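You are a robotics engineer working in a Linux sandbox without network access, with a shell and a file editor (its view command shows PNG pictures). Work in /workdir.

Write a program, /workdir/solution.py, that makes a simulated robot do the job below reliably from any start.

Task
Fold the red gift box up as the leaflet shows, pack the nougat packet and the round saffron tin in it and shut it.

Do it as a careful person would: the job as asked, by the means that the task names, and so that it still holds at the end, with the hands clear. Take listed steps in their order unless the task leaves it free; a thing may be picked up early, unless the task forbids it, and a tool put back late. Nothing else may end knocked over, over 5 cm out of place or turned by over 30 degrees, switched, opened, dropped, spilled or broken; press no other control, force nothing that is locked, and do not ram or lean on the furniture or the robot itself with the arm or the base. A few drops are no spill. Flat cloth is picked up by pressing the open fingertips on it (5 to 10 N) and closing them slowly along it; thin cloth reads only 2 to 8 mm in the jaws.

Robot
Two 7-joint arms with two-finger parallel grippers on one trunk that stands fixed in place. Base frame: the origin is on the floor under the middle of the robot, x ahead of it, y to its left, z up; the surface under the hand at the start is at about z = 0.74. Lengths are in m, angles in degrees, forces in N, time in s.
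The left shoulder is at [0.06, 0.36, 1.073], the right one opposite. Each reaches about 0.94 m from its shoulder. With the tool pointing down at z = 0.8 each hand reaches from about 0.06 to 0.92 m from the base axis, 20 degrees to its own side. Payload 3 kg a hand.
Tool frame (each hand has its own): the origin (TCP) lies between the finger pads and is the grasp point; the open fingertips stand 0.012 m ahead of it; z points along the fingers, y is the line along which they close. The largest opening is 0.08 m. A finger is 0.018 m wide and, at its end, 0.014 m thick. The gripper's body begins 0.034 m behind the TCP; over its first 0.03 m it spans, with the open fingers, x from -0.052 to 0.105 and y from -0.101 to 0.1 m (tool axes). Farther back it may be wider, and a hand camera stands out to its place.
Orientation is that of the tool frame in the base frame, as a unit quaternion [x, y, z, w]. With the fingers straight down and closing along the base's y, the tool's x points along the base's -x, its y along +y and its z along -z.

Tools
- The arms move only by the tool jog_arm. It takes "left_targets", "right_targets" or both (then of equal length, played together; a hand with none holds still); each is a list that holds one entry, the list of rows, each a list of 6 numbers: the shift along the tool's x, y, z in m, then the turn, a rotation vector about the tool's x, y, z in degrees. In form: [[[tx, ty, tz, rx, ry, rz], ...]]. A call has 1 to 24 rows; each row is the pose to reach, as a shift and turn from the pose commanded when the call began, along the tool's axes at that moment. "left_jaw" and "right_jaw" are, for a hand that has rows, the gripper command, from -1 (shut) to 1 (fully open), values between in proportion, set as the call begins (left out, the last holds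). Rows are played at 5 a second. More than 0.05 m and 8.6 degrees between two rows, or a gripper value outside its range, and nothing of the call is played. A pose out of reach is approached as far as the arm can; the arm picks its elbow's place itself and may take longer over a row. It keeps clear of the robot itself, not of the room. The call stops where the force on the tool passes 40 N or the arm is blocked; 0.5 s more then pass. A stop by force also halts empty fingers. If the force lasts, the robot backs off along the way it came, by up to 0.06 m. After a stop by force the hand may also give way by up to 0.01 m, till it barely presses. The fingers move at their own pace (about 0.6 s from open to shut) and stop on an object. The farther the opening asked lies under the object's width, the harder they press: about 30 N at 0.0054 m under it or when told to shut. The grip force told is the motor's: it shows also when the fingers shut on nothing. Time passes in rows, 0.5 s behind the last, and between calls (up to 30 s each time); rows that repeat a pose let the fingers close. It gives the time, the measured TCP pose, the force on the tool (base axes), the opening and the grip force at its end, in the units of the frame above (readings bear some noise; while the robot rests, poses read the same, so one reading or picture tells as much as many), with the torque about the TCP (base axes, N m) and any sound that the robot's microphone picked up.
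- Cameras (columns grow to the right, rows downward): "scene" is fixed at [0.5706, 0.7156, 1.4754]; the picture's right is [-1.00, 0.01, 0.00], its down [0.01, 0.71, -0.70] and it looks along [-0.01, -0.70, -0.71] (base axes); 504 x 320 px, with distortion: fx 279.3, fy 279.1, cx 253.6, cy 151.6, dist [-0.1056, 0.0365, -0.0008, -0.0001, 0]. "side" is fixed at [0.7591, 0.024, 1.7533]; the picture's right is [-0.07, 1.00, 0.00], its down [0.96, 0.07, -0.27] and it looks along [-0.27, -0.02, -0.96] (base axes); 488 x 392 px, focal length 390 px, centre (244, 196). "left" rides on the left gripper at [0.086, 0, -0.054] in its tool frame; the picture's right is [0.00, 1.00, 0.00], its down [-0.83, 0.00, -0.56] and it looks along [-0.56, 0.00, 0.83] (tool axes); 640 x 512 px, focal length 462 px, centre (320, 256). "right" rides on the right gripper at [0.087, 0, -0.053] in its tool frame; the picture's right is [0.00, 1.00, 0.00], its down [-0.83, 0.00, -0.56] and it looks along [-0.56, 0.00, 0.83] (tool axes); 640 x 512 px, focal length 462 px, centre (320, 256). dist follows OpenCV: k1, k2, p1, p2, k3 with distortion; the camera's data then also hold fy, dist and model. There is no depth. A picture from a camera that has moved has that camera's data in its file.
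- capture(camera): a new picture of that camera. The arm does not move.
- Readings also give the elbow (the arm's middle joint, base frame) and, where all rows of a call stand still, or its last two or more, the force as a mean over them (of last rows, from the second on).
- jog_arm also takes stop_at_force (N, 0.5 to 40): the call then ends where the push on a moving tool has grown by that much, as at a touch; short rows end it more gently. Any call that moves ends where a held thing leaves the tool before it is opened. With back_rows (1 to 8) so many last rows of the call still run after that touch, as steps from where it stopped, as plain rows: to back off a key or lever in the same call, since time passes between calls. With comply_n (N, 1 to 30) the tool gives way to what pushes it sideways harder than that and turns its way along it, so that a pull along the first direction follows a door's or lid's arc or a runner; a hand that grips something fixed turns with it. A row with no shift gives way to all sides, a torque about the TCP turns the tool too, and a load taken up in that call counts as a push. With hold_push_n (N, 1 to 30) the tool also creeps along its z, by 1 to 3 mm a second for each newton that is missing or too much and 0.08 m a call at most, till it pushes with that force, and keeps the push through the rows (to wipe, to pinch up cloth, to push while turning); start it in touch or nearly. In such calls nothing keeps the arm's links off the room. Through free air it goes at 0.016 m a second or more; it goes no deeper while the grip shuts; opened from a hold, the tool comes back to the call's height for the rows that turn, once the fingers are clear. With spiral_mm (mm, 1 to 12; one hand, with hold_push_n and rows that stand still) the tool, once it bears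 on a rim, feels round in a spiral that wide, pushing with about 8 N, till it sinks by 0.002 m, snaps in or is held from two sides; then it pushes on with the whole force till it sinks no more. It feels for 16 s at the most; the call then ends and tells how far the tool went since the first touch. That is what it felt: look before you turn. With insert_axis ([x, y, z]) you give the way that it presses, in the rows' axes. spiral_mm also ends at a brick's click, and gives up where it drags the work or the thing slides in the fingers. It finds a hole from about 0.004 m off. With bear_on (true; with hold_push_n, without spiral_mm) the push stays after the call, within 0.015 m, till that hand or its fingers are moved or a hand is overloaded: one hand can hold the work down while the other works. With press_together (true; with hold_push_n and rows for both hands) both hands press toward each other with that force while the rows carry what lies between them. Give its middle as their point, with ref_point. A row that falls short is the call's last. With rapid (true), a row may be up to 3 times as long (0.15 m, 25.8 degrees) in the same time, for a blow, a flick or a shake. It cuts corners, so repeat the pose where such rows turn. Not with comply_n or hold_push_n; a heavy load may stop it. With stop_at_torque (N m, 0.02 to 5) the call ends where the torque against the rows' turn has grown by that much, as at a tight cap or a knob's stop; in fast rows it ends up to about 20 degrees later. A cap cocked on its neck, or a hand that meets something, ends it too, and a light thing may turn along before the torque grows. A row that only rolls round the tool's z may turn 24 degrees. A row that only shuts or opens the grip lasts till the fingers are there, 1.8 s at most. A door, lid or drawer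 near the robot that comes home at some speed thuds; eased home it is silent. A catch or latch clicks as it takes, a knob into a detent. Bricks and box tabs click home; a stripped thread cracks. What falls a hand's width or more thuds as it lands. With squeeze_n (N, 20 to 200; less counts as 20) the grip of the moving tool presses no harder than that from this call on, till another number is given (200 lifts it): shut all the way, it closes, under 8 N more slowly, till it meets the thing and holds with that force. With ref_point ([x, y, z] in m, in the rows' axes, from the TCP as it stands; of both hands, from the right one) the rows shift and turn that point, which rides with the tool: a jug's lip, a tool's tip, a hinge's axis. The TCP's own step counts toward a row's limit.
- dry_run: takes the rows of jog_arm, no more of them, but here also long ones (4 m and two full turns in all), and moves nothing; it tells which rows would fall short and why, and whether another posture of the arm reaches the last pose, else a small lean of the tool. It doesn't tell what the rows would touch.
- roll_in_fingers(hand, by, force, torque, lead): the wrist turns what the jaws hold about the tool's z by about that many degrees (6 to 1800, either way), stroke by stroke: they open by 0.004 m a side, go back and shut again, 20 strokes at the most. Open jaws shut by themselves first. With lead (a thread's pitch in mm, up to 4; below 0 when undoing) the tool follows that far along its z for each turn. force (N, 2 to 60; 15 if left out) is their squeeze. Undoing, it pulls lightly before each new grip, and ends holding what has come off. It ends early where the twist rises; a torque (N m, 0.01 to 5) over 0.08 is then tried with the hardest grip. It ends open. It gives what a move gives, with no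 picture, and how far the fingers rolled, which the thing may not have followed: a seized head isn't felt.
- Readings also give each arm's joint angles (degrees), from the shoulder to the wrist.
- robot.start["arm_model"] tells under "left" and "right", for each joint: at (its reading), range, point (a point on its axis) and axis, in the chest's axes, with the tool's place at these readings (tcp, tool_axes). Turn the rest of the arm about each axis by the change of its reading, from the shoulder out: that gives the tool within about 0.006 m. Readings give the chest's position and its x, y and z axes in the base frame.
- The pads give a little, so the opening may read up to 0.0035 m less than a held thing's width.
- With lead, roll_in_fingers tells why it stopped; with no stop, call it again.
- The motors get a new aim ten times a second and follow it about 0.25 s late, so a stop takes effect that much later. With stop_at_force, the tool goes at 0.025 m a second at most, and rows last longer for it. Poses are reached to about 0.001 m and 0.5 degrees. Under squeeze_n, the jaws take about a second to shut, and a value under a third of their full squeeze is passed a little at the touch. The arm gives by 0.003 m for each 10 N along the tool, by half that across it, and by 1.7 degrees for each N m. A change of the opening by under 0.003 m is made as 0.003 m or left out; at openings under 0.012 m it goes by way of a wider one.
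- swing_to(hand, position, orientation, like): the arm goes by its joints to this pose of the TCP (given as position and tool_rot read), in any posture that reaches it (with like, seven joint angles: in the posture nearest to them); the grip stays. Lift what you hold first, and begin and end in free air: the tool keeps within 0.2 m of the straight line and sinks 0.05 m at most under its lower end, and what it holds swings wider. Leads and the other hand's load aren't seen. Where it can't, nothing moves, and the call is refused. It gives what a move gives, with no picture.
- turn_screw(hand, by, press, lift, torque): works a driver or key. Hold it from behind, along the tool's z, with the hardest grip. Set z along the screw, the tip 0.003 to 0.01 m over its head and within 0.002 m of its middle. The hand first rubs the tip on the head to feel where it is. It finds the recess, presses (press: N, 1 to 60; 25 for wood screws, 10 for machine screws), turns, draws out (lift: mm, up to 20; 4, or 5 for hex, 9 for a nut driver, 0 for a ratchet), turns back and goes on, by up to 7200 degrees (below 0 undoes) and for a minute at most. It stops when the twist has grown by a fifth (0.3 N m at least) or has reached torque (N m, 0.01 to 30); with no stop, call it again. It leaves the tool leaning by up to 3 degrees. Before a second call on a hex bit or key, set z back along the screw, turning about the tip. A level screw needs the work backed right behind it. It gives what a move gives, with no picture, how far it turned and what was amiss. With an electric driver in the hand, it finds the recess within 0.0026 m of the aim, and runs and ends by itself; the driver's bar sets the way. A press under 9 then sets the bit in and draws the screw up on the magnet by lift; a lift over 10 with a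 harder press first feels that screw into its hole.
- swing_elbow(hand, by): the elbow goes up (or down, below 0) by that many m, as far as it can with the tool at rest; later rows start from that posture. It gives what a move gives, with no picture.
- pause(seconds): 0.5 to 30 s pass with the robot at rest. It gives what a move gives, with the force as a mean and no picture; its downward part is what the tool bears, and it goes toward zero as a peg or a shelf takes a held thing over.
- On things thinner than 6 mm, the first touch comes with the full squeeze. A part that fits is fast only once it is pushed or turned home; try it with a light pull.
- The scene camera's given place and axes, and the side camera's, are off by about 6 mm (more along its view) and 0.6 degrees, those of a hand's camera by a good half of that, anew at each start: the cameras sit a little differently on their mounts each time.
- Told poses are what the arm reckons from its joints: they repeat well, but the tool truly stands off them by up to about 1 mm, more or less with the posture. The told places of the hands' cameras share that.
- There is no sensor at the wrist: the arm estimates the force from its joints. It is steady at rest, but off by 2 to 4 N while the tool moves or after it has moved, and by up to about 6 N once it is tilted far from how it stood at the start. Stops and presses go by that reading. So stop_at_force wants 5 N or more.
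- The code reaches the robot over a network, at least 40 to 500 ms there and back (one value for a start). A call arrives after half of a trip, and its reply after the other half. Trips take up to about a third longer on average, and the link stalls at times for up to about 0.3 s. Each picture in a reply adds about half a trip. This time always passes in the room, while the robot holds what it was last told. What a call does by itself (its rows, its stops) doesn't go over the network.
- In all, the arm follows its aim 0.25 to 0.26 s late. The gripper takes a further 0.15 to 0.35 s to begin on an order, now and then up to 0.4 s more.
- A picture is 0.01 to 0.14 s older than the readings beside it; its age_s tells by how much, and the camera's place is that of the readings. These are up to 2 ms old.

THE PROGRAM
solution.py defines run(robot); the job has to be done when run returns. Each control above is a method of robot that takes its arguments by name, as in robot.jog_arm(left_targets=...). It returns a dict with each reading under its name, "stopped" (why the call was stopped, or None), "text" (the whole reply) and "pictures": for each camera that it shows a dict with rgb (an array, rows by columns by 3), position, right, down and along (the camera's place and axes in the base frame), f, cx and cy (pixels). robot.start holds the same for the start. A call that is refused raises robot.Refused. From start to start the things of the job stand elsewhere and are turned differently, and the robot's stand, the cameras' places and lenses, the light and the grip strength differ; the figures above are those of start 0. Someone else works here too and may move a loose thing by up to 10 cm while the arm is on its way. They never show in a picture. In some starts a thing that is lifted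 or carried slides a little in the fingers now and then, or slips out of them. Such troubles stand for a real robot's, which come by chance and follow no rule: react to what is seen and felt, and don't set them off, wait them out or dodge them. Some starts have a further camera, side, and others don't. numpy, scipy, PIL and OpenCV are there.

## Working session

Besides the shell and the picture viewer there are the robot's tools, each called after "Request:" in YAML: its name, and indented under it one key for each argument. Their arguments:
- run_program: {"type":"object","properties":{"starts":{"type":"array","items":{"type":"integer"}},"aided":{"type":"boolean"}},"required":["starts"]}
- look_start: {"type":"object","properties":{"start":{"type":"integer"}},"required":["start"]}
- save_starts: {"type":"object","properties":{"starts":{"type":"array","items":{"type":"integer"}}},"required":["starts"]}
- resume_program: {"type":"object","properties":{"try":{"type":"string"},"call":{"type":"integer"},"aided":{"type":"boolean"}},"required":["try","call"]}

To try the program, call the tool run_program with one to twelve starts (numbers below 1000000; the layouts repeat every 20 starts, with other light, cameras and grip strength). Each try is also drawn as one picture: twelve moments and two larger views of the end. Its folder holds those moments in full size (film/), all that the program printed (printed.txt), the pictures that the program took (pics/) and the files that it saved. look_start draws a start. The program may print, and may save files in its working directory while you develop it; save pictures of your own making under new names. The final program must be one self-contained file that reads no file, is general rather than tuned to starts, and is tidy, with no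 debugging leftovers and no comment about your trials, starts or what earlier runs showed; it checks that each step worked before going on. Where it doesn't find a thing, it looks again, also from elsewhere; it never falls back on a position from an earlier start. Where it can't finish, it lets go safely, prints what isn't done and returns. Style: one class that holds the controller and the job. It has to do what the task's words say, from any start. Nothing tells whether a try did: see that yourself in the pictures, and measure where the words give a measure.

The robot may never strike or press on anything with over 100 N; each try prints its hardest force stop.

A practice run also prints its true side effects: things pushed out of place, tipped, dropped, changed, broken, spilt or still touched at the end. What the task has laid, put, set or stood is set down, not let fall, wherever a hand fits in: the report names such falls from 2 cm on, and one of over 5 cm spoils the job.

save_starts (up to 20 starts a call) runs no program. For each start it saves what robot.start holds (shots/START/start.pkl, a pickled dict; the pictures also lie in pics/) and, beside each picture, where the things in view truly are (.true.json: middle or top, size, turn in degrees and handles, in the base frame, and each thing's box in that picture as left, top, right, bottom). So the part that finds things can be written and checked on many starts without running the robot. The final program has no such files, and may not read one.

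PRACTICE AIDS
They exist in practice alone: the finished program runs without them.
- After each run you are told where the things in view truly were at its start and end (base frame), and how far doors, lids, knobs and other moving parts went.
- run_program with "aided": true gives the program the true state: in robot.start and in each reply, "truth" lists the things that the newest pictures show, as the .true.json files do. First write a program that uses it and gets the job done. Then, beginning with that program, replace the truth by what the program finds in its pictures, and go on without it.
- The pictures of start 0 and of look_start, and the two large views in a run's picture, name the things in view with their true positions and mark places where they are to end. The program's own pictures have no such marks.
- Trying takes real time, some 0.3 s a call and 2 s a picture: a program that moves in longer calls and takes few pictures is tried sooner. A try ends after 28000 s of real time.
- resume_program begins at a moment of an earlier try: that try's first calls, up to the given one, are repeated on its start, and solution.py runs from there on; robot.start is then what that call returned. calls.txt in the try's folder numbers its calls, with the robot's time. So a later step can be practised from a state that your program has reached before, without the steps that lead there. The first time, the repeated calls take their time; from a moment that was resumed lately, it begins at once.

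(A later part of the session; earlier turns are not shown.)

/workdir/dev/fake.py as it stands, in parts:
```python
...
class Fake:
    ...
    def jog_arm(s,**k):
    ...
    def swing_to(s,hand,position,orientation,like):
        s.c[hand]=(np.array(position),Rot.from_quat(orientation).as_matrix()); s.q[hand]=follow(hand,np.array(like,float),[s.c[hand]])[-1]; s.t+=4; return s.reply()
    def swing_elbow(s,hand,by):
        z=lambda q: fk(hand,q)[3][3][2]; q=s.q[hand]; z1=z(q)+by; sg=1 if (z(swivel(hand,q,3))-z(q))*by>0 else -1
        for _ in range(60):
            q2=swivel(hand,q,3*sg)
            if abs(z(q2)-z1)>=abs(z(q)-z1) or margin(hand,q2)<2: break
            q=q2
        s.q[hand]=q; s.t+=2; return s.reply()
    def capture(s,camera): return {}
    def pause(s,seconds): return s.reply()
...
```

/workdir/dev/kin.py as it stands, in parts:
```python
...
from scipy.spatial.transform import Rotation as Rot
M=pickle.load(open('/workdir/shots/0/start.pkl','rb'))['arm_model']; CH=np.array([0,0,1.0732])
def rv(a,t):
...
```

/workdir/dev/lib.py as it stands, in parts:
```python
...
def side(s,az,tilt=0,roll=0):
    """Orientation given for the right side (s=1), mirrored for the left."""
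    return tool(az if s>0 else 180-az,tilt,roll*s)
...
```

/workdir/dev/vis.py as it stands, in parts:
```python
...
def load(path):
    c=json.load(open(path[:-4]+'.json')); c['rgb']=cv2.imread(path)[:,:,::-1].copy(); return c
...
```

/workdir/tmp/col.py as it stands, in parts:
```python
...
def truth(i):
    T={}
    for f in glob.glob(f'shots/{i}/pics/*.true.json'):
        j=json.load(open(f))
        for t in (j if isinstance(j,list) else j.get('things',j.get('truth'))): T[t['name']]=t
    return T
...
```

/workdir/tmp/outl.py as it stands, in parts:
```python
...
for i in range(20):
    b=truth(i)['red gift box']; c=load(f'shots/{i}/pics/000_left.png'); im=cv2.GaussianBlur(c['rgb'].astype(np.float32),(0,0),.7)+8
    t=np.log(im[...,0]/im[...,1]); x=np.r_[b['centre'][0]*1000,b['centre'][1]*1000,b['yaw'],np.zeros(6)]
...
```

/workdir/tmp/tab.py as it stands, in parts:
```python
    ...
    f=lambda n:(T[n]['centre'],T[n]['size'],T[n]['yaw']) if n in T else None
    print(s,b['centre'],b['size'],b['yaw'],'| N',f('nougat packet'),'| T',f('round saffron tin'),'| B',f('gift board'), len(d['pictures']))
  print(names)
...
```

View /workdir/tmp/a.png

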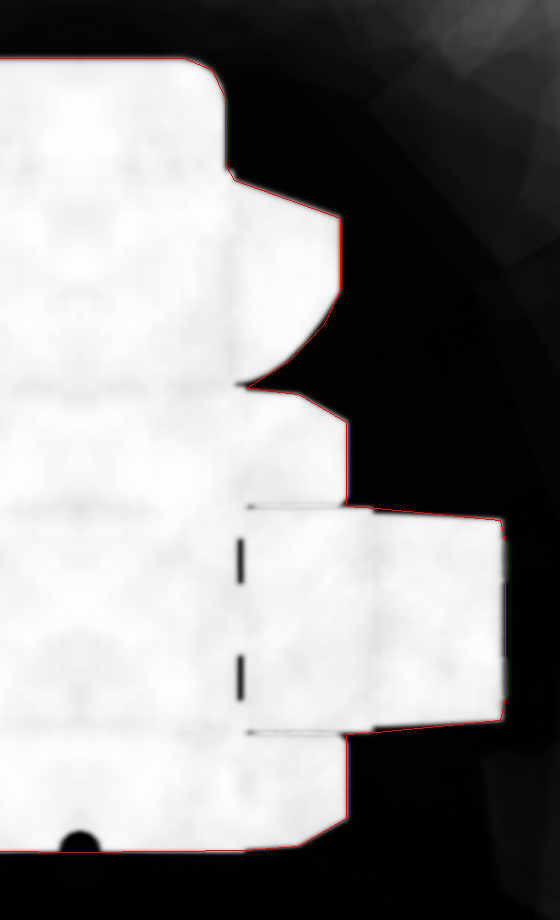

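```bash
mkdir -p /workdir/src; cd /workdir; cat > src/a_head.py <<'E'
"""Folds the red gift box, packs the nougat packet and the saffron tin in it and shuts it.

Lengths are in mm, angles in degrees, heights above the table. The box frame has its origin under
the middle of the box's base, x toward the right side wall and y toward the lid. A side of the box
and the hand that works there share one name, LEFT or RIGHT, which is also the sign of its x.
A place is (x, y, yaw) in the base frame, a pose is (position, rotation matrix) in the base frame.
"""
import re

import cv2
import numpy as np
from scipy.ndimage import map_coordinates
from scipy.optimize import least_squares
from scipy.spatial.transform import Rotation

LEFT, RIGHT = -1, 1
NAME = {LEFT: "left", RIGHT: "right"}
TABLE = np.array([0.0, 0.0, 0.74])
SHOULDER = {LEFT: (60, 360), RIGHT: (60, -360)}

TIP = 12            # fingertips ahead of the TCP
THICK = 14          # a fingertip along the closing line
HALF_FINGER = 10.5  # half a fingertip across it

# Places where both arms reach the box well, and a posture for each arm to start folding from.
FOR_LONG_WALLS = (460, 240, -35)
FOR_EARS = (555, 275, -85)
FOR_RIGHT_WALL = (500, 315, -78)
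FOR_PACKING = (490, 180, -90)
POSTURE = {LEFT: (93, -63, -85, 136, -65, 76, 90), RIGHT: (28, 25, 20, 110, -15, 46, -85)}
FAR_LIMIT = 715     # the leaflet stands beyond this x

# The flat blank: right half of its outline, anticlockwise from the front wall's notch.
CARD = 2
HALF_OUTLINE = ((0, -105), (11, -116), (83, -116), (109, -113), (133, -99), (133, -57), (147, -56),
                (147, -53), (210.5, -50.5), (210.5, 50.5), (147, 53), (147, 56), (133, 57),
                (133, 99), (109, 113), (83, 114.5), (79, 118), (90, 121.5), (102, 129), (113, 140),
                (130, 164), (130, 201), (77, 220), (72.5, 227), (72.5, 260), (66, 274), (52, 280.5))
OUTLINE = np.array(HALF_OUTLINE + tuple((-x, y) for x, y in HALF_OUTLINE[:0:-1]))
# Pairs of inner corners of the blank, as spots for the left and the right fingertips.
CAGES = (((-144, 71), (144, -71)), ((-83.5, 238), (144, -72)), ((-144, -71), (144, 71)),
         ((-144, -72), (83.5, 238)), ((-124, 126), (124, 126)))


class Trouble(Exception):
    """A step did not go as it should."""


class Slipped(Trouble):
    """What was carried has left the fingers."""


def cos_sin(angle):
    return np.cos(np.radians(angle)), np.sin(np.radians(angle))


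def turned(axis, angle):
    return Rotation.from_rotvec(np.multiply(axis, angle), degrees=True).as_matrix()


def about_x(angle):
    return turned((1, 0, 0), angle)


def about_y(angle):
    return turned((0, 1, 0), angle)


def about_z(angle):
    return turned((0, 0, 1), angle)


def wrapped(angle):
    return (angle + 180) % 360 - 180


def fingers_down(camera, lean=0, roll=0):
    """Hand with its camera toward an azimuth, its body leaning toward the camera's side."""
    return about_z(camera) @ np.diag([1.0, -1, -1]) @ about_y(-lean) @ about_x(roll)


def mirrored(side, camera, lean=0):
    """fingers_down as given for the right side, or its mirror image on the left."""
    return fingers_down(camera if side == RIGHT else 180 - camera, lean)


def to_base(place, points):
    return np.asarray(points, float) @ about_z(place[2]).T + (place[0], place[1], 0)


def to_frame(place, points):
    return (np.asarray(points, float) - (place[0], place[1], 0)) @ about_z(place[2])


def at_height(points, z):
    points = np.asarray(points, float)
    return np.concatenate([points, np.full(points.shape[:-1] + (1,), float(z))], axis=-1)


def grid(xs, ys, z, count=7):
    x, y = np.meshgrid(np.linspace(*xs, count), np.linspace(*ys, count))
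    return at_height(np.c_[x.ravel(), y.ravel()], z)


def edge_samples(polygon):
    """Points along the sides of an anticlockwise polygon, with their outward normals."""
    points, normals = [], []
    for a, b in zip(polygon, np.roll(polygon, -1, axis=0)):
        length = np.linalg.norm(b - a)
        along = (b - a) / length
        for s in np.arange(7, length - 6, 4):
            points.append(a + s * along)
            normals.append((along[1], -along[0]))
    return np.array(points), np.array(normals)


class GiftBoxJob:
    """The controller of both arms and the job that they do."""

    def __init__(self, robot):
        self.robot = robot
        self.reading = robot.start
        self.aim = {hand: self.measured(hand) for hand in NAME}
        self.mount_error = {}
        self.box = None

E
cat > src/b_move.py <<'E'
    # ---- Moving ----

    def measured(self, hand):
        position = (np.array(self.reading[NAME[hand] + "_position"]) - TABLE) * 1000
        return position, Rotation.from_quat(self.reading[NAME[hand] + "_tool_rot"]).as_matrix()

    def force(self, hand):
        """Force on a hand along the box's axes."""
        return np.array(self.reading[NAME[hand] + "_force"]) @ about_z(self.box[2])

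    def opening(self, hand):
        return self.reading[NAME[hand] + "_grip_width"] * 1000

    def pose(self, point, rotation, tool_point=(0, 0, TIP), frame=None):
        """Pose that puts a point of the tool at a point of the box frame, or of another frame."""
        frame = self.box if frame is None else frame
        position = np.array(point, float) - rotation @ np.array(tool_point, float)
        return to_base(frame, position), about_z(frame[2]) @ rotation

    def touching(self, point, rotation, toward):
        """Pose that puts the edge of the shut fingertips that leads along toward at a point."""
        lead = np.clip(6 * rotation.T @ toward, -1, 1)
        return self.pose(point, rotation, (HALF_FINGER * lead[0], THICK * lead[1], TIP))

    def shifted(self, hand, shift):
        """The hand's present aim, shifted along the box's axes."""
        position, rotation = self.aim[hand]
        return position + about_z(self.box[2]) @ shift, rotation

    def rows_through(self, ways, step, turn):
        """Cuts each hand's way into as many rows as the longest needs."""
        rows = {hand: [] for hand in ways}
        starts = {hand: self.aim[hand] for hand in ways}
        for goals in zip(*ways.values()):
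            goals = dict(zip(ways, goals))
            shifts = {h: goals[h][0] - starts[h][0] for h in ways}
            spins = {h: Rotation.from_matrix(starts[h][1].T @ goals[h][1]).as_rotvec(degrees=True)
                     for h in ways}
            size = max(max(np.linalg.norm(shifts[h]) / step, np.linalg.norm(spins[h]) / turn)
                       for h in ways)
            count = max(1, int(np.ceil(size - 1e-6)))
            for share in np.arange(1, count + 1) / count:
                for h in ways:
                    rows[h].append((starts[h][0] + share * shifts[h],
                                    starts[h][1] @ turned(spins[h], share)))
            starts = goals
        return rows

    def move(self, ways, step=40, turn=8, jaw=None, carrying=False, **options):
        """Takes hands through their poses; step and turn are the most that one row may cover."""
        rows = self.rows_through(ways, step, turn)
        while any(rows.values()):
            call = dict(options)
            for hand, poses in rows.items():
                position, rotation = self.aim[hand]
                call[NAME[hand] + "_targets"] = [[
                    ((p - position) @ rotation / 1000).tolist()
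                    + Rotation.from_matrix(rotation.T @ r).as_rotvec(degrees=True).tolist()
                    for p, r in poses[:24]]]
                if jaw is not None:
                    call[NAME[hand] + "_jaw"] = float(np.clip(jaw / 40 - 1, -1, 1))
            self.reading = self.robot.jog_arm(**call)
            stop = self.reading["stopped"]
            if not stop:
                self.aim.update({hand: poses[:24][-1] for hand, poses in rows.items()})
                rows = {hand: poses[24:] for hand, poses in rows.items()}
                if "out of reach" in self.reading["text"]:
                    raise Trouble("a pose is out of reach")
                continue
            self.aim = {hand: self.measured(hand) for hand in NAME}
            if "left the tool" not in stop:
                raise Trouble(stop)
            if carrying:
                raise Slipped(stop)
            # Card that slides between the jaws ends a call too: go on from the row after.
            row = re.search(r"row (\d+)", stop)
            played = int(row.group(1)) if row else 1
            rest = {hand: poses[played:] for hand, poses in rows.items()}
            rows = self.rows_through(rest, step, turn)

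    def go(self, hand, *poses, **options):
        self.move({hand: poses}, **options)

    def set_jaw(self, hand, jaw, rows=3, **options):
        self.go(hand, *[self.aim[hand]] * rows, jaw=jaw, **options)

    def wait(self, seconds):
        self.reading = self.robot.pause(seconds=seconds)

    def swing(self, hand, pose, posture=None):
        """Goes to a pose by the joints, which also makes it the pose that later rows start from."""
        self.reading = self.robot.swing_to(
            hand=NAME[hand], position=(pose[0] / 1000 + TABLE).tolist(),
            orientation=Rotation.from_matrix(pose[1]).as_quat().tolist(),
            like=list(posture or self.reading[NAME[hand] + "_joint angles"]))
        self.aim[hand] = pose
        if self.reading["stopped"]:
            self.aim = {h: self.measured(h) for h in NAME}
            raise Trouble(self.reading["stopped"])

    def set_elbow(self, hand):
        """Brings the elbow to the height at which the wrist has room for the folds."""
        rise = (1.21 if hand == LEFT else 1.25) - self.reading[NAME[hand] + "_elbow"][2]
        if abs(rise) > 0.015:
            self.reading = self.robot.swing_elbow(hand=NAME[hand], by=float(rise))

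    def press(self, hand, pose_at, newtons):
        """Lowers a hand from just above a surface till it bears on it with about that force."""
        free, depth = self.force(hand)[2], 4
        for _ in range(5):
            self.go(hand, pose_at(-depth), step=1.5)
            missing = newtons - (self.force(hand)[2] - free)
            if missing < 2.5:
                return
            depth += min(6, missing / 2.3)
        raise Trouble("nothing to press on")

E
cat > src/c_see.py <<'E'
    # ---- Seeing ----

    @staticmethod
    def as_view(camera, picture):
        """A picture with its camera's data, and where it shows red card and green mat."""
        rgb = cv2.GaussianBlur(picture["rgb"].astype(np.float32), (0, 0), 0.8) + 8
        red, green, blue = np.log(rgb).transpose(2, 0, 1)
        mat = (red - green < -0.03) & (green - (red + blue) / 2 > 0.07)
        return dict(picture, camera=camera, smooth=rgb, card=red - green > 0.42, mat=mat,
                    position=(np.array(picture["position"]) - TABLE) * 1000,
                    axes=np.array([picture["right"], picture["down"], picture["along"]]).T)

    def look(self, camera):
        camera = NAME.get(camera, camera)
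        return self.as_view(camera, self.robot.capture(camera=camera)["pictures"][camera])

    def optics(self, view, errors=None):
        """The camera's place and axes, put right by what is known of its mount's error."""
        error = (self.mount_error if errors is None else errors).get(view["camera"], np.zeros(6))
        return view["position"] + view["axes"] @ error[:3], view["axes"] @ turned(error[3:], 1)

    def project(self, view, points):
        """Pixels of points in the base frame; far outside the picture where out of view."""
        position, axes = self.optics(view)
        x, y, depth = np.moveaxis((points - position) @ axes, -1, 0)
        x, y = x / np.maximum(depth, 1e-3), y / np.maximum(depth, 1e-3)
        r2 = np.minimum(x * x + y * y, 2)
        k1, k2 = view.get("dist", (0, 0))[:2]
        scale = 1 + k1 * r2 + k2 * r2 * r2
        return np.stack([view["cx"] + view["f"] * x * scale,
                         view["cy"] + view.get("fy", view["f"]) * y * scale], axis=-1)

    def on_plane(self, view, pixels, z, errors=None):
        """Points at height z that a hand's camera shows at these pixels."""
        position, axes = self.optics(view, errors)
        rays = at_height((pixels - (view["cx"], view["cy"])) / view["f"], 1) @ axes.T
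        return position + rays * (z - position[2]) / rays[..., 2:]

    def sample(self, view, image, points, outside=0.0):
        column, row = np.moveaxis(self.project(view, points) - 0.5, -1, 0)
        return map_coordinates(image.astype(np.float32), [row, column], order=1, cval=outside)

    def search_blank(self, views):
        """Rough place of the flat blank anywhere on the table, and how well it matches there."""
        cell, reach = 5, 320
        xs, ys = np.arange(0, 1100, cell), np.arange(-600, 900, cell)
        table = at_height(np.stack(np.meshgrid(xs, ys), axis=-1), CARD)
        evidence = np.clip(sum(self.sample(v, v["card"] * 1.0 - v["mat"], table) for v in views),
                           -1, 1)
        best = (-np.inf, None)
        for yaw in range(-180, 180, 3):
            shape = np.zeros((2 * reach // cell + 1,) * 2, np.float32)
            corners = (to_base((reach, reach, yaw), at_height(OUTLINE, 0))[:, :2] / cell).round()
            cv2.polylines(shape, [corners.astype(np.int32)], True, -1, 9)
            cv2.fillPoly(shape, [corners.astype(np.int32)], 1)
            score = cv2.matchTemplate(evidence, shape, cv2.TM_CCORR) / np.abs(shape).sum()
            row, column = np.unravel_index(score.argmax(), score.shape)
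            if score.max() > best[0]:
                best = (score.max(), (xs[column] + reach, ys[row] + reach, yaw))
        return best

    def find_edges(self, view, points, normals, z, reach):
        """Pixels where card gives way to mat, within reach of the expected edge points."""
        offsets = np.linspace(-reach, reach, 33)
        lines = to_base(self.box, at_height(points[:, None] + normals[:, None] * offsets[:, None], z))
        card, mat = (self.sample(view, view[kind], lines) for kind in ("card", "mat"))
        pixels = np.linalg.norm(np.diff(self.project(view, lines[:, [0, -1]]), axis=1)[:, 0], axis=1)
        unclear = (1 - card - mat).mean(axis=1)
        clear = (card[:, :3].min(axis=1) > 0.9) & (mat[:, -3:].min(axis=1) > 0.9) \
            & (unclear * pixels < 4 + pixels / reach)
        redness = self.sample(view, view["smooth"][..., 0] - view["smooth"][..., 1], lines[clear])
        inner, outer = redness[:, :3].mean(axis=1), redness[:, -3:].mean(axis=1)
        share = (redness > (inner + outer)[:, None] / 2).mean(axis=1)
        edges = points[clear] + normals[clear] * (2 * share[:, None] - 1) * reach
        return clear, self.project(view, to_base(self.box, at_height(edges, z)))

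    def fit_box(self, views, points, normals, z=CARD, reaches=(14, 7, 4), calibrate=False):
        """Moves the box's place onto the edges in view; returns how many edge points agree.

        With calibrate, the views of one camera from several sides also give its mount's error.
        """
        cameras = sorted({view["camera"] for view in views}) if calibrate else []
        spread = np.tile([3, 3, 3, 0.35, 0.35, 0.35], len(cameras))
        before = np.array(self.box, float)

        def errors_of(unknowns):
            return dict(self.mount_error, **dict(zip(cameras, unknowns[3:].reshape(-1, 6))))

        def misfit(unknowns, found):
            gaps = [((to_frame(unknowns[:3], self.on_plane(view, pixels, z, errors_of(unknowns)))
                      [:, :2] - points[clear]) * normals[clear]).sum(axis=1)
                    for view, (clear, pixels) in zip(views, found)]
            return np.concatenate([(unknowns[:3] - before) / 20, 3 * unknowns[3:] / spread] + gaps)

        unknowns = np.concatenate([before] + [self.mount_error.get(c, np.zeros(6)) for c in cameras])
        for reach in reaches:
            found = [self.find_edges(view, points, normals, z, reach) for view in views]
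            fit = least_squares(misfit, unknowns, args=(found,), loss="soft_l1", f_scale=1.0)
            unknowns = fit.x
            self.box, self.mount_error = tuple(unknowns[:3]), errors_of(unknowns)
        return int((np.abs(fit.fun[len(unknowns):]) < (1.5 if self.mount_error else 4)).sum())

E
cat > dev/build.py <<'E'
import glob
open('/workdir/job.py','w').write(''.join(open(f).read() for f in sorted(glob.glob('/workdir/src/*.py'))))
E
python dev/build.py; cat > tmp/t1.py <<'E'
import sys,pickle,time; sys.path.insert(0,'/workdir'); sys.path.insert(0,'/workdir/tmp')
from job import *; from col import truth
class R: pass
for i in range(20):
    R.start=pickle.load(open(f'shots/{i}/start.pkl','rb')); j=GiftBoxJob(R); b=truth(i)['red gift box']; T=np.r_[np.array(b['centre'][:2])*1000,b['yaw']]
    V=[j.as_view(c,p) for c,p in R.start['pictures'].items() if c!='side']
    t=time.time(); s,j.box=j.search_blank(V); e0=j.box-T; t=time.time()-t
    n=j.fit_box([v for v in V if v['camera']!='scene'],*edge_samples(OUTLINE))
    print(i,'%.2f %.1fs'%(s,t),e0,n,(j.box-T).round(1))
E
python tmp/t1.py
```

```text
0 0.93 0.4s [-2. -1.  0.] 119 [-1.7 -2.7  0.4]
1 0.88 0.4s [ 1. -2. -1.] 132 [ 0.1 -0.  -0.8]
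2 0.84 0.3s [0. 4. 1.] 121 [ 2.6  1.6 -0.2]
3 0.90 0.4s [ 3. 11.  0.] 61 [5.1 2.5 0.3]
4 0.89 0.4s [1. 6. 0.] 115 [3.8 2.1 0.3]
5 0.93 0.4s [-3.  1.  0.] 109 [ 3.   5.  -0.2]
6 0.92 0.4s [0. 0. 0.] 106 [8.  2.2 0.5]
7 0.89 0.4s [-1.  0.  0.] 99 [4.2 0.8 0.1]
8 0.86 0.4s [-10.  -3.   1.] 72 [ 5.1  0.7 -0.7]
9 0.87 0.3s [-9. -6.  1.] 152 [2.3 3.2 0.4]
10 0.90 0.3s [-1.  1.  1.] 211 [-0.6 -3.6  0.1]
11 0.89 0.3s [-9. -9.  0.] 103 [ 3.9  1.4 -0.5]
12 0.92 0.4s [-3. -8.  1.] 171 [0.8 0.9 0.3]
13 0.89 0.4s [3. 2. 1.] 47 [ 3.6  5.  -0.6]
14 0.94 0.3s [-6.  5. -1.] 75 [-2.8 -0.  -0.1]
15 0.89 0.4s [0. 7. 0.] 85 [ 9.3 -0.   0.1]
16 0.91 0.4s [ 0. -5. -1.] 86 [ 0.9 -0.8 -0.4]
17 0.89 0.4s [-6.  0.  1.] 186 [-1.4  3.6 -0.3]
18 0.87 0.4s [  4. -12.   2.] 77 [ 4.6 -2.4  0.5]
19 0.92 0.3s [ 1.  0. -1.] 113 [-0.2 -2.7  0.2]
```

```bash
cd /workdir; cat > src/d_fetch.py <<'E'
    # ---- Bringing the flat blank to where both arms reach it ----

    def hover(self, goals):
        """Takes upright hands to poses in free air, turning each the way its wrist allows."""
        def azimuth(rotation):
            return (np.degrees(np.arctan2(rotation[1, 0], rotation[0, 0])) - 45) % 360 + 45

        self.move({hand: [((self.aim[hand][0] + position) / 2,
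                           fingers_down((azimuth(self.aim[hand][1]) + azimuth(rotation)) / 2)),
                          (position, rotation)]
                   for hand, (position, rotation) in goals.items()}, jaw=0)

    def locate_blank(self):
        """Finds the flat blank, looking again from above where the first pictures are not enough."""
        for ahead, apart in ((None, None), (480, 220), (400, 380), (600, 300)):
            if ahead:
                self.hover({hand: (np.array([ahead, 60 - hand * apart, 340.0]),
                                   fingers_down(180 + 45 * hand)) for hand in NAME})
            views = [self.look(hand) for hand in NAME]
            match, self.box = self.search_blank(views + [self.look("scene")])
            if match > 0.45 and self.fit_box(views, *edge_samples(OUTLINE)) > 40:
                return
        raise Trouble("the flat box is not to be seen")

    def route(self):
        """Places that lead the blank to FOR_LONG_WALLS, clear of the leaflet and the board."""
        def excess(place):
            corners = to_base(place, at_height(OUTLINE, 0))
            return np.array([max(0, corners[:, 0].max() - FAR_LIMIT),
                             min(0, corners[:, 1].min() - RIGHT_LIMIT), 0])

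        start = np.array(self.box)
        way = FOR_LONG_WALLS - start
        way[2] = wrapped(way[2])
        count = int(max(np.hypot(*way[:2]) / 8, abs(way[2]) / 3)) + 1
        places = []
        for share in np.linspace(0, 1, count + 1):
            place = start + share * way
            allowed = np.abs(excess(start)) * max(0, 1 - 1.5 * share)
            places.append(place - excess(place) + np.clip(excess(place), -allowed, allowed))
        return places

    @staticmethod
    def strain(cage, place):
        """By how many mm the fingertips at a cage would be outside the arms' easy reach."""
        left, right = to_base(place, at_height(cage, 0))[:, :2]
        slant = np.degrees(np.arctan2(abs(left[0] - right[0]), left[1] - right[1]))
        reach = np.linalg.norm(left - SHOULDER[LEFT]), np.linalg.norm(right - SHOULDER[RIGHT])
        return max(360 - min(reach), max(reach) - 770, 350 - min(left[0], right[0]), 3 * (slant - 50))

    def plan_drag(self):
        """The cage that takes the blank farthest along its route, and that part of the route."""
        places = self.route()
        strains = np.array([[self.strain(cage, place) for place in places] for cage in CAGES])
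        limit = max(0, strains.min(axis=0).max() + 10)
        lengths = np.cumprod(strains <= limit, axis=1).sum(axis=1)
        best = max(range(len(CAGES)), key=lambda i: (lengths[i], -strains[i, :lengths[i] or 1].max()))
        return CAGES[best], places[:lengths[best]]

    def drag_blank(self):
        """Sets a fingertip into two opposite corners of the blank and slides it between them."""
        cage, places = self.plan_drag()
        middle_yaw = places[len(places) // 2][2]
        turns = {hand: fingers_down(0 if abs(wrapped(middle_yaw - 235 - 25 * hand)) < 90 else 180)
                 for hand in NAME}

        def spots(*stations):
            ways = {hand: [] for hand in NAME}
            for hand, spot, other in zip(NAME, np.array(cage), np.array(cage[::-1])):
                outward = np.sign(spot - other) * (1, 1) if spot[1] != other[1] else (1.4 * hand, 0)
                for gap, z, frame in stations:
                    ways[hand].append(self.pose((*(spot + gap * np.array(outward)), z), turns[hand],
                                                frame=frame))
            return ways

        self.hover({hand: way[0] for hand, way in spots((8, 140, None)).items()})
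        for height in (40, 10):
            planned = np.array(self.box)
            if self.fit_box([self.look(hand) for hand in NAME], *edge_samples(OUTLINE),
                            calibrate=height == 40) < 20 or np.abs(self.box - planned).max() > 14:
                self.move(spots((8, 140, planned)))
                return
            self.move(spots((8, height, None)))
        self.move(spots((8, 0.7, None)), step=1.5)
        self.move(spots((0, 0.7, None)), step=3)
        self.move(spots(*[(0, 0.7, place) for place in places[1:]]), step=4.5, turn=5)
        self.box = tuple(places[-1])
        self.move(spots((3, 4, None), (4, 160, None)))

    def calibrate(self):
        """Looks at the blank from three sides with each hand, for its place and the cameras'."""
        views = []
        for swivel in (-60, 0, 60):
            self.hover({LEFT: self.pose((-100, 90, 150), fingers_down(195 + swivel)),
                        RIGHT: self.pose((130, -50, 150), fingers_down(-45 - swivel))})
            views += [self.look(hand) for hand in NAME]
        return self.fit_box(views, *edge_samples(OUTLINE), calibrate=True) > 300

    def fetch_blank(self):
        for _ in range(8):
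            self.locate_blank()
            off = np.subtract(self.box, FOR_LONG_WALLS)
            if np.hypot(*off[:2]) > 15 or abs(wrapped(off[2])) > 4:
                self.drag_blank()
            elif self.calibrate():
                return
        raise Trouble("the flat box does not come to where both hands reach it")

E
sed -i 's/^FAR_LIMIT = 715 .*/FAR_LIMIT = 715     # the leaflet stands beyond this x\nRIGHT_LIMIT = 70    # the gift board lies to the right of this y/' src/a_head.py
python dev/build.py; cat > tmp/t2.py <<'E'
import sys,pickle,time; sys.path.insert(0,'/workdir'); sys.path.insert(0,'/workdir/tmp')
from job import *; from col import truth
class R: start=pickle.load(open(f'shots/0/start.pkl','rb'))
j=GiftBoxJob(R)
def plan(T,say):
    j.box=T; o=''; worst=-999
    for k in range(6):
        off=np.subtract(j.box,FOR_LONG_WALLS)
        if np.hypot(*off[:2])<15 and abs(wrapped(off[2]))<4: break
        c,p=j.plan_drag(); s=max(j.strain(c,q) for q in p); worst=max(worst,s); o+=' | cage %d to %s strain %.0f'%(CAGES.index(c),np.round(p[-1]),s); j.box=tuple(p[-1])
    if say or k>3 or worst>40: print(np.round(T),o)
for i in range(20):
    b=truth(i)['red gift box']; plan(np.r_[np.array(b['centre'][:2])*1000,b['yaw']],1)
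print('random')
rng=np.random.default_rng(0)
for i in range(150): plan(rng.uniform((400,60,-155),(600,330,35)),0)
E
python tmp/t2.py
```

```text
[552. 146.  -9.]  | cage 1 to [460. 240. -35.] strain -23
[ 554.  267. -104.]  | cage 0 to [471. 257. -47.] strain -7 | cage 1 to [460. 240. -35.] strain -109
[480. 201.  26.]  | cage 1 to [460. 240. -35.] strain 119
[462. 219. -78.]  | cage 1 to [460. 240. -35.] strain -25
[469. 129. -33.]  | cage 1 to [460. 240. -35.] strain -109
[ 458.  129. -120.]  | cage 4 to [435. 267. -70.] strain -0 | cage 1 to [460. 240. -35.] strain -48
[495. 100. -81.]  | cage 1 to [460. 240. -35.] strain -16
[511. 160. -30.]  | cage 1 to [460. 240. -35.] strain -100
[ 465.  233. -112.]  | cage 4 to [439. 273. -74.] strain -3 | cage 1 to [460. 240. -35.] strain -38
[ 414.  266. -109.]  | cage 4 to [431. 281. -73.] strain -2 | cage 1 to [460. 240. -35.] strain -38
[566. 224. -49.]  | cage 1 to [460. 240. -35.] strain -76
[454.  89. -99.]  | cage 0 to [459. 263. -50.] strain -4 | cage 1 to [460. 240. -35.] strain -109
[533. 158. -37.]  | cage 1 to [460. 240. -35.] strain -98
[472. 203.  -7.]  | cage 1 to [460. 240. -35.] strain -9
[456. 185. -59.]  | cage 1 to [460. 240. -35.] strain -82
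[440. 193. -81.]  | cage 1 to [460. 240. -35.] strain -16
[ 565.  160. -143.]  | cage 2 to [ 462.  214. -102.] strain -3 | cage 0 to [460. 263. -50.] strain -6 | cage 1 to [460. 240. -35.] strain -109
[ 436.  295. -136.]  | cage 4 to [430. 284. -77.] strain -10 | cage 1 to [460. 240. -35.] strain -29
[486. 177. -86.]  | cage 1 to [460. 240. -35.] strain -1
[524. 275.  10.]  | cage 1 to [460. 240. -35.] strain 84
random
[403. 280.  18.]  | cage 1 to [460. 240. -35.] strain 137
[523. 164.  34.]  | cage 1 to [460. 240. -35.] strain 96
[497. 300.  22.]  | cage 1 to [460. 240. -35.] strain 112
[421. 230.  21.]  | cage 0 to [460. 240. -35.] strain 130
[485. 227.  34.]  | cage 1 to [460. 240. -35.] strain 137
[573. 325.  27.]  | cage 1 to [460. 240. -35.] strain 191
[430. 323.  14.]  | cage 1 to [460. 240. -35.] strain 71
[508. 180.  22.]  | cage 1 to [460. 240. -35.] strain 78
[552. 198.  22.]  | cage 1 to [460. 240. -35.] strain 79
[469. 176.  29.]  | cage 0 to [460. 240. -35.] strain 127
[498. 324.  -8.]  | cage 1 to [460. 240. -35.] strain 53
[462. 133.   9.]  | cage 0 to [460. 240. -35.] strain 75
[592. 310. -13.]  | cage 1 to [460. 240. -35.] strain 98
[505.  84.  32.]  | cage 1 to [460. 240. -35.] strain 86
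[516. 223.  28.]  | cage 1 to [460. 240. -35.] strain 87
[575. 188.  18.]  | cage 1 to [460. 240. -35.] strain 84
[415.  79.  10.]  | cage 0 to [460. 240. -35.] strain 94
[562. 192.  33.]  | cage 1 to [460. 240. -35.] strain 103
[542. 273.  -3.]  | cage 1 to [460. 240. -35.] strain 62
[541. 282.  32.]  | cage 1 to [460. 240. -35.] strain 147
[569. 175.  31.]  | cage 1 to [460. 240. -35.] strain 95
[583. 189.   9.]  | cage 1 to [460. 240. -35.] strain 71
[587. 245.   2.]  | cage 1 to [460. 240. -35.] strain 90
[506. 280.  34.]  | cage 1 to [460. 240. -35.] strain 127
[405. 104.  13.]  | cage 0 to [460. 240. -35.] strain 101
[479. 328.  21.]  | cage 1 to [460. 240. -35.] strain 116
[516. 112.  30.]  | cage 1 to [460. 240. -35.] strain 83
[479. 115.  23.]  | cage 1 to [460. 240. -35.] strain 104
[435. 218.  27.]  | cage 0 to [460. 240. -35.] strain 123
[597. 286.  -7.]  | cage 1 to [460. 240. -35.] strain 102
```

```bash
cd /workdir; python - <<'E'
s=open('src/a_head.py').read()
s=s.replace("""CAGES = (((-144, 71), (144, -71)), ((-83.5, 238), (144, -72)), ((-144, -71), (144, 71)),
         ((-144, -72), (83.5, 238)), ((-124, 126), (124, 126)))""","""CAGES = (((-144, 71), (144, -71)), ((-83.5, 238), (144, -72)), ((-144, -71), (144, 71)),
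         ((-144, -72), (83.5, 238)), ((-124, 127), (124, 127)))
CAGES += tuple(cage[::-1] for cage in CAGES)""")
open('src/a_head.py','w').write(s)
s=open('src/d_fetch.py').read()
s=s.replace("""                outward = np.sign(spot - other) * (1, 1) if spot[1] != other[1] else (1.4 * hand, 0)
                for gap, z, frame in stations:
                    ways[hand].append(self.pose((*(spot + gap * np.array(outward)), z), turns[hand],
                                                frame=frame))
""","""                for gap, z, frame in stations:
                    point = at_height(spot + gap * np.sign(spot - other), z)
                    ways[hand].append(self.pose(point, turns[hand], frame=frame))
""")
open('src/d_fetch.py','w').write(s)
E
python dev/build.py; python tmp/t2.py | sed -n '3p;20,$p'
cat > dev/h.py <<'E'
"""Practice harness: logs the job against the truth, saves states for resuming."""
import sys,pickle,glob,os,time,traceback
sys.path.insert(0,'/workdir')
import numpy as np
import job
from job import *
np.set_printoptions(precision=1,suppress=True,linewidth=220)
SHORT={'front wall':'F','back wall':'B','lid':'lid','tuck flap':'tuck','left front ear':'LFe','right front ear':'RFe','left back ear':'LBe','right back ear':'RBe','left outer wall':'Lo','left wall top':'Lt','left inner wall':'Li','right outer wall':'Ro','right wall top':'Rt','right inner wall':'Ri','left lid wing':'Lw','right lid wing':'Rw'}
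class Spy:
    def __init__(s,r): s.r=r; s.start=r.start; s.n=0; s.truth={}; s.now={}; s.Refused=r.Refused; s.see(r.start); s.worst=[999,0,0]
    def see(s,r):
        if 'truth' in r: s.now={t['name']:t for t in r['truth']}; s.truth.update(s.now)
    def __getattr__(s,k):
        f=getattr(s.r,k)
        def g(**a):
            r=f(**a); s.n+=1; s.see(r); s.after(k,a,r); return r
        return g
class Dev(GiftBoxJob):
    verbose=True
    def __init__(s,robot,resume=None):
        spy=Spy(robot); spy.after=s.after; s.said=None; s.out=open('log.txt','w')
        if resume:
            st=pickle.load(open(glob.glob('/workdir/runs/%03d_*/state_%03d.pkl'%resume)[0],'rb')); s.__dict__.update(st); s.robot=spy; spy.n=resume[1]
        else: super().__init__(spy)
    def log(s,*a): print(*a,file=s.out,flush=True)
    def say(s,*a): s.log(*a); print(*a)
    def state(s):
        b=s.robot.truth.get('red gift box'); o=''
        if b and s.box is not None:
            e=to_frame(s.box,(np.array(b['centre'])-TABLE)*1000); o='[%+.0f %+.0f %+.0f%s] '%(e[0],e[1],wrapped(b['yaw']-s.box[2]),' tilt%d'%b['tilt'] if b['tilt'] else '')
        for k,v in SHORT.items():
            t=s.robot.truth.get('red gift box '+k)
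            if t and abs(t['now'])>2.5: o+='%s=%.0f '%(v,t['now'])
        return o
    def after(s,k,a,r):
        f=sys._getframe(2); names=[]
        while f and len(names)<3:
            if f.f_code.co_filename.endswith('job.py') and f.f_code.co_name not in('move','go','set_jaw','look','wait','<listcomp>'): names.append('%s:%d'%(f.f_code.co_name,f.f_lineno))
            f=f.f_back
        o='#%d %s %s'%(s.robot.n,k[:5],names[0] if names else '')
        if k=='capture': o+=' '+a['camera']
        else:
            s.reading=r
            for h in NAME:
                if NAME[h]+'_targets' in a or a.get('hand')==NAME[h]:
                    q=r[NAME[h]+'_joint angles']; F=s.force(h) if s.box is not None else np.zeros(3)
                    o+=' | %s p%s F%s w%.0f q4 %.0f q6 %.0f q7 %.0f'%(NAME[h][0],to_frame(s.box or (0,0,0),s.measured(h)[0]).round().astype(int),F.round().astype(int),s.opening(h),q[3],q[5],q[6])
            for l in r['text'].split('\n'):
                if not l.startswith(('t:','left_','right_','chest','left joints','right joints','stops so far')): o+='\n   >> '+l[:250]
            if r['stopped'] and 'left the tool' not in r['stopped']: print('STOP',s.robot.n,names,r['stopped'][:90])
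        st=s.state()
        if st!=s.said: o+='\n      '+st
        s.said=st; s.log(o)
    def mark(s,tag):
        pickle.dump({k:v for k,v in s.__dict__.items() if k not in('robot','out')},open('state_%03d.pkl'%s.robot.n,'wb'))
        s.say('== %d t%.0f %s %s'%(s.robot.n,s.reading['t'],tag,s.state()))
    def fit_box(s,*a,**k):
        n=super().fit_box(*a,**k); s.log('   fit',n,np.array(s.box),s.state()[:14],*['%s %s'%(c[0],np.r_[e[:3],e[3:]*10]) for c,e in s.mount_error.items() if k.get('calibrate')]); return n
    def steps(s,*steps):
        for st in steps:
            name,*args=st if isinstance(st,tuple) else (st,)
            try: getattr(s,name)(*args)
            except Trouble as e: s.say('TROUBLE',name,e); return False
            s.mark(name+''.join(' %s'%(a,) for a in args))
        return True
E
cat > solution.py <<'E'
import sys; sys.path.insert(0,'/workdir')
from dev.h import *
def run(robot):
    d=Dev(robot); d.steps('fetch_blank')
E
```

```text
[480. 201.  26.]  | cage 8 to [470. 220.  -3.] strain 27 | cage 1 to [460. 240. -35.] strain 5
[524. 275.  10.]  | cage 8 to [496. 260. -10.] strain 8 | cage 1 to [460. 240. -35.] strain 2
random
[403. 280.  18.]  | cage 8 to [460. 240. -35.] strain 72
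[421. 230.  21.]  | cage 8 to [460. 240. -35.] strain 64
[430. 323.  14.]  | cage 8 to [442. 289.  -6.] strain 59 | cage 1 to [460. 240. -35.] strain -6
[462. 133.   9.]  | cage 8 to [461. 176.  -9.] strain 42 | cage 1 to [460. 240. -35.] strain 0
[415.  79.  10.]  | cage 8 to [460. 240. -35.] strain 70
[405. 104.  13.]  | cage 8 to [460. 240. -35.] strain 74
[435. 218.  27.]  | cage 8 to [450. 232. -11.] strain 55 | cage 1 to [460. 240. -35.] strain -15
```

Request:
run_program:
  starts: [16,2]
  aided: true

```text
start 16: the program ran to its end; ended at 83 s after 58 calls; force stops 0; side effects: none; picture: runs/075_start16/film.png
truly, at the start (base frame, m): red gift box middle [0.565, 0.16, 0.741], turned -143.0 degrees; nougat packet middle [0.543, -0.199, 0.759], turned 14.0 degrees; red gift box inside top [0.567, 0.157, 0.742], turned -143.0 degrees; round saffron tin middle [0.572, -0.292, 0.758], turned 26.0 degrees; gift board middle [0.557, -0.242, 0.744], turned 18.0 degrees; red gift box front wall middle [0.513, 0.229, 0.741], turned to 0.0 degrees (shut 90.0, open 0.0); red gift box left front ear middle [0.6, 0.293, 0.741], turned to -0.0 degrees (shut 90.0, open 0.0); red gift box right front ear middle [0.427, 0.163, 0.741], turned to -0.0 degrees (shut 90.0, open 0.0); red gift box left outer wall middle [0.658, 0.23, 0.741], turned to -0.0 degrees (shut 90.0, open 0.0); red gift box right outer wall middle [0.471, 0.089, 0.741], turned to -0.0 degrees (shut 90.0, open 0.0); red gift box left wall top middle [0.685, 0.25, 0.741], turned to 0.0 degrees (shut 90.0, open 0.0); red gift box back wall middle [0.617, 0.09, 0.741], turned to -0.0 degrees (shut 90.0, open 0.0); red gift box right wall top middle [0.445, 0.069, 0.741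], turned to 0.0 degrees (shut 90.0, open 0.0); red gift box right lid wing middle [0.589, -0.04, 0.741], turned to 0.0 degrees (shut 90.0, open 0.0); red gift box left inner wall middle [0.711, 0.27, 0.741], turned to 0.0 degrees (shut 90.0, open 0.0); red gift box left back ear middle [0.703, 0.157, 0.741], turned to 0.0 degrees (shut 90.0, open 0.0)
truly, at the end (base frame, m): red gift box middle [0.459, 0.239, 0.741], turned -35.0 degrees; nougat packet middle [0.543, -0.199, 0.759], turned 14.0 degrees; red gift box inside top [0.461, 0.242, 0.742], turned -35.0 degrees; round saffron tin middle [0.572, -0.292, 0.758], turned 26.0 degrees; red gift box left back ear middle [0.42, 0.371, 0.741], turned to 0.4 degrees (shut 90.0, open 0.0); red gift box right front ear middle [0.498, 0.107, 0.741], turned to 0.0 degrees (shut 90.0, open 0.0); red gift box right outer wall middle [0.554, 0.172, 0.741], turned to -0.0 degrees (shut 90.0, open 0.0); red gift box right wall top middle [0.581, 0.152, 0.741], turned to 0.0 degrees (shut 90.0, open 0.0); red gift box right inner wall middle [0.608, 0.133, 0.741], turned to 0.0 degrees (shut 90.0, open 0.0); red gift box left lid wing middle [0.477, 0.439, 0.741], turned to 0.0 degrees (shut 90.0, open 0.0); red gift box left outer wall middle [0.363, 0.306, 0.741], turned to 0.1 degrees (shut 90.0, open 0.0); red gift box back wall middle [0.509, 0.31, 0.741], turned to -0.0 degrees (shut 90.0, open 0.0); red gift box left wall top middle [0.336, 0.326, 0.741], turned to 0.0 degrees (shut 90.0, open 0.0); red gift box left inner wall middle [0.309, 0.345, 0.741], turned to 0.0 degrees (shut 90.0, open 0.0); red gift box lid middle [0.558, 0.38, 0.741], turned to 0.0 degrees (shut 90.0, open 0.0); red gift box front wall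 middle [0.409, 0.168, 0.741], turned to 0.0 degrees (shut 90.0, open 0.0)
truly, parts that move: red gift box front wall turns from 90 (shut) to 0 (open) degrees: 0 at the start, 0 to 0 on the way, 0 at the end; red gift box left front ear turns from 90 (shut) to 0 (open) degrees: -0 at the start, -0 to 0.1 on the way, 0.1 at the end; red gift box right front ear turns from 90 (shut) to 0 (open) degrees: -0 at the start, -0 to 0.1 on the way, 0 at the end; red gift box left outer wall turns from 90 (shut) to 0 (open) degrees: -0 at the start, -0 to 0.1 on the way, 0.1 at the end; red gift box right outer wall turns from 90 (shut) to 0 (open) degrees: -0 at the start, -0 to -0 on the way, -0 at the end; red gift box left wall top turns from 90 (shut) to 0 (open) degrees: 0 at the start, 0 to 0 on the way, 0 at the end; red gift box back wall turns from 90 (shut) to 0 (open) degrees: -0 at the start, -0 to -0 on the way, -0 at the end; red gift box right wall top turns from 90 (shut) to 0 (open) degrees: 0 at the start, 0 to 0 on the way, 0 at the end
== 58 t82 fetch_blank [-1 +0 +0]

start 2: the program ran to its end; ended at 62 s after 42 calls; force stops 0; side effects: none; picture: runs/075_start2/film.png
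truly, at the start (base frame, m): red gift box middle [0.48, 0.201, 0.741], turned 26.0 degrees; nougat packet middle [0.524, -0.049, 0.759], turned -94.0 degrees; red gift box inside top [0.478, 0.204, 0.742], turned 26.0 degrees; round saffron tin middle [0.427, -0.049, 0.758], turned -82.0 degrees; red gift box right back ear middle [0.54, 0.325, 0.741], turned to 0.0 degrees (shut 90.0, open 0.0); red gift box right outer wall middle [0.585, 0.251, 0.741], turned to -0.0 degrees (shut 90.0, open 0.0); red gift box right wall top middle [0.615, 0.266, 0.741], turned to 0.0 degrees (shut 90.0, open 0.0); red gift box back wall middle [0.442, 0.279, 0.741], turned to -0.0 degrees (shut 90.0, open 0.0); red gift box right lid wing middle [0.495, 0.401, 0.741], turned to 0.0 degrees (shut 90.0, open 0.0); red gift box right inner wall middle [0.645, 0.28, 0.741], turned to 0.0 degrees (shut 90.0, open 0.0); gift board middle [0.479, -0.049, 0.744], turned -90.0 degrees; red gift box lid middle [0.405, 0.357, 0.741], turned to 0.0 degrees (shut 90.0, open 0.0); red gift box right front ear middle [0.614, 0.171, 0.741], turned to -0.0 degrees (shut 90.0, open 0.0); red gift box front wall middle [0.517, 0.123, 0.741], turned to 0.0 degrees (shut 90.0, open 0.0); red gift box left back ear middle [0.345, 0.231, 0.741], turned to 0.0 degrees (shut 90.0, open 0.0); red gift box tuck flap middle [0.369, 0.431, 0.741], turned to -0.0 degrees (shut 90.0, open 0.0)
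truly, at the end (base frame, m): red gift box middle [0.458, 0.238, 0.741], turned -35.0 degrees; nougat packet middle [0.524, -0.049, 0.759], turned -94.0 degrees; red gift box inside top [0.461, 0.241, 0.742], turned -35.0 degrees; round saffron tin middle [0.427, -0.049, 0.758], turned -82.0 degrees; red gift box left back ear middle [0.419, 0.37, 0.741], turned to 0.0 degrees (shut 90.0, open 0.0); red gift box right front ear middle [0.498, 0.106, 0.741], turned to 0.0 degrees (shut 90.0, open 0.0); red gift box right outer wall middle [0.554, 0.171, 0.741], turned to 0.0 degrees (shut 90.0, open 0.0); red gift box right wall top middle [0.581, 0.151, 0.741], turned to 0.0 degrees (shut 90.0, open 0.0); red gift box right inner wall middle [0.608, 0.133, 0.741], turned to 0.0 degrees (shut 90.0, open 0.0); red gift box left lid wing middle [0.476, 0.438, 0.741], turned to 0.0 degrees (shut 90.0, open 0.0); red gift box left outer wall middle [0.362, 0.305, 0.741], turned to 0.0 degrees (shut 90.0, open 0.0); red gift box back wall middle [0.508, 0.309, 0.741], turned to -0.0 degrees (shut 90.0, open 0.0); red gift box left wall top middle [0.335, 0.324, 0.741], turned to 0.0 degrees (shut 90.0, open 0.0); red gift box left inner wall middle [0.308, 0.343, 0.741], turned to -0.0 degrees (shut 90.0, open 0.0); red gift box lid middle [0.557, 0.379, 0.741], turned to 0.0 degrees (shut 90.0, open 0.0); red gift box right back ear middle [0.596, 0.246, 0.741], turned to 0.0 degrees (shut 90.0, open 0.0)
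truly, parts that move: red gift box right back ear turns from 90 (shut) to 0 (open) degrees: 0 at the start, 0 to 0 on the way, 0 at the end; red gift box right outer wall turns from 90 (shut) to 0 (open) degrees: -0 at the start, -0 to -0 on the way, 0 at the end; red gift box right wall top turns from 90 (shut) to 0 (open) degrees: 0 at the start, 0 to 0 on the way, 0 at the end; red gift box back wall turns from 90 (shut) to 0 (open) degrees: -0 at the start, -0 to -0 on the way, -0 at the end; red gift box right lid wing turns from 90 (shut) to 0 (open) degrees: 0 at the start, 0 to 0 on the way, 0 at the end; red gift box right inner wall turns from 90 (shut) to 0 (open) degrees: 0 at the start, 0 to 0 on the way, 0 at the end; red gift box lid turns from 90 (shut) to 0 (open) degrees: 0 at the start, 0 to 0 on the way, 0 at the end; red gift box right front ear turns from 90 (shut) to 0 (open) degrees: -0 at the start, -0 to -0 on the way, 0 at the end
== 42 t60 fetch_blank [-1 +0 -0]
```

```bash
cd /workdir; ls runs/075_start16; grep -E "fit|>>" runs/075_start16/log.txt runs/075_start2/log.txt -h; grep -E "drag_blank" -A1 runs/075_start16/log.txt | grep -v -E "fit|capt|--" | cut -c1-170 | head -24
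```

```text
calls.txt
film
film.png
log.txt
pics
printed.txt
solution.py
state_058.pkl
   fit 82 [ 566.   159.4 -143.5] [+0 -1 +0] 
   fit 202 [ 560.6  156.  -143.2] [-6 -1 +0]  l [ 1.1 -5.7  1.3  0.7  0.6  2.1] r [-1.1 -0.2  5.2 -0.4 -4.6 -0.7]
   fit 88 [ 559.   155.3 -143. ] [-8 -0 +0] 
   fit 214 [ 462.1  207.5 -102.7] [-6 -0 +1] 
   fit 163 [ 461.1  206.5 -102.5] [-7 +0 +0]  l [ 4.7 -6.4  0.4  0.2  0.9  0.8] r [-4.7  0.1  3.6  0.2 -0.9 -0.1]
   fit 77 [ 460.3  205.2 -102.2] [-8 +1 +0] 
   fit 151 [465.2 257.5 -50.2] [-7 +0 +0] 
   fit 216 [461.2 260.3 -50.2] [-2 +2 +0]  l [-3.1  4.2  7.6  3.9  0.6  0.4] r [-3.5  3.2  7.  -0.9 -1.2 -1. ]
   fit 71 [461.1 260.4 -50.1] [-2 +2 +0] 
   fit 215 [459.8 236.2 -35.2] [-2 +2 +0] 
   fit 582 [459.8 238.2 -35.3] [-1 +0 +0]  l [-1.4 -0.2  7.4 -1.   4.2  2.1] r [-2.4  1.8  8.9 -3.5 -4.  -4.1]
   fit 121 [482.8 202.5  25.9] [-3 -0 +0] 
   fit 131 [479.7 201.3  25.6] [+0 -0 +0]  l [-4.1 -0.8 -0.3  0.3 -0.6  0.2] r [ 4.3  3.3 -0.2  0.1  0.8 -0.1]
   fit 65 [478.2 200.5  25.7] [+2 -0 +0] 
   fit 159 [471.1 217.7  -3.4] [-0 -1 +0] 
   fit 219 [470.5 221.   -3.2] [+1 -4 +0]  l [-0.6  0.9  0.8  1.8  0.3 -0.3] r [-0.6  4.5  0.2  0.4  0.   0.3]
   fit 57 [470.7 220.7  -3.1] [+0 -4 +0] 
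   fit 200 [459.5 241.3 -35.1] [+1 -4 +0] 
   fit 686 [458.5 237.2 -34.8] [-1 +0 -0]  l [-4.5 -0.5  1.3  0.1  3.7 -1.1] r [ 3.9  1.3 -1.  -1.   0.6 -2. ]
#7 jog_a drag_blank:429 | l p[-152  -78   53] F[0 2 2] w0 q4 120 q6 28 q7 42 | r p[152  79  52] F[ 0 -1  2] w0 q4 124 q6 27 q7 14
      [-6 -1 +0] 
#10 jog_a drag_blank:429 | l p[-152  -79   22] F[-1 -1  0] w0 q4 120 q6 25 q7 42 | r p[153  79  22] F[2 1 0] w0 q4 123 q6 24 q7 15
      [-8 -0 +0] 
#11 jog_a drag_blank:430 | l p[-152  -79   13] F[0 1 2] w0 q4 119 q6 24 q7 42 | r p[153  79  12] F[0 1 1] w0 q4 123 q6 23 q7 15
#12 jog_a drag_blank:431 | l p[-144  -70   13] F[0 1 1] w0 q4 119 q6 24 q7 43 | r p[144  71  13] F[2 0 0] w0 q4 121 q6 24 q7 16
      [+0 +0 +0] 
#13 jog_a drag_blank:432 | l p[ -92 -148   13] F[-2  2  1] w0 q4 138 q6 14 q7 53 | r p[145  68  13] F[-1  2  1] w0 q4 120 q6 25 q7 2
      [+26 -40 +16] 
#14 jog_a drag_blank:432 | l p[ -36 -224   12] F[0 1 0] w0 q4 154 q6 5 q7 62 | r p[125  54  12] F[0 0 0] w0 q4 116 q6 28 q7 -12
      [+44 -84 +34] 
#15 jog_a drag_blank:432 | l p[ -21 -251   13] F[1 0 0] w0 q4 158 q6 2 q7 64 | r p[106  43  12] F[0 1 0] w0 q4 111 q6 31 q7 -17
      [+42 -104 +41] 
#16 jog_a drag_blank:434 | l p[-148  -75  172] F[1 2 0] w0 q4 162 q6 32 q7 80 | r p[148  75 172] F[ 1 -1  0] w0 q4 114 q6 46 q7 -25
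      [-0 +1 +0] 
#23 jog_a drag_blank:429 | l p[-152   80   52] F[1 1 1] w0 q4 134 q6 22 q7 73 | r p[153 -79  52] F[0 1 2] w0 q4 131 q6 25 q7 -2
      [-7 +0 +0] 
#26 jog_a drag_blank:429 | l p[-151   80   23] F[0 1 0] w0 q4 133 q6 18 q7 72 | r p[152 -80  22] F[0 0 1] w0 q4 129 q6 23 q7 -1
      [-8 +1 +0] 
#27 jog_a drag_blank:430 | l p[-153   80   13] F[-1  1  1] w0 q4 132 q6 17 q7 72 | r p[152 -80  13] F[0 0 1] w0 q4 129 q6 22 q7 0
#28 jog_a drag_blank:431 | l p[-144   72   13] F[-2  1  0] w0 q4 134 q6 16 q7 72 | r p[144 -71  13] F[ 2 -1 -1] w0 q4 127 q6 23 q7 -1
      [-0 -2 +0] 
#29 jog_a drag_blank:432 | l p[-193   -2   12] F[0 1 1] w0 q4 145 q6 10 q7 78 | r p[126 -37  12] F[1 0 2] w0 q4 120 q6 27 q7 -22
      [-33 -20 +19] 
```

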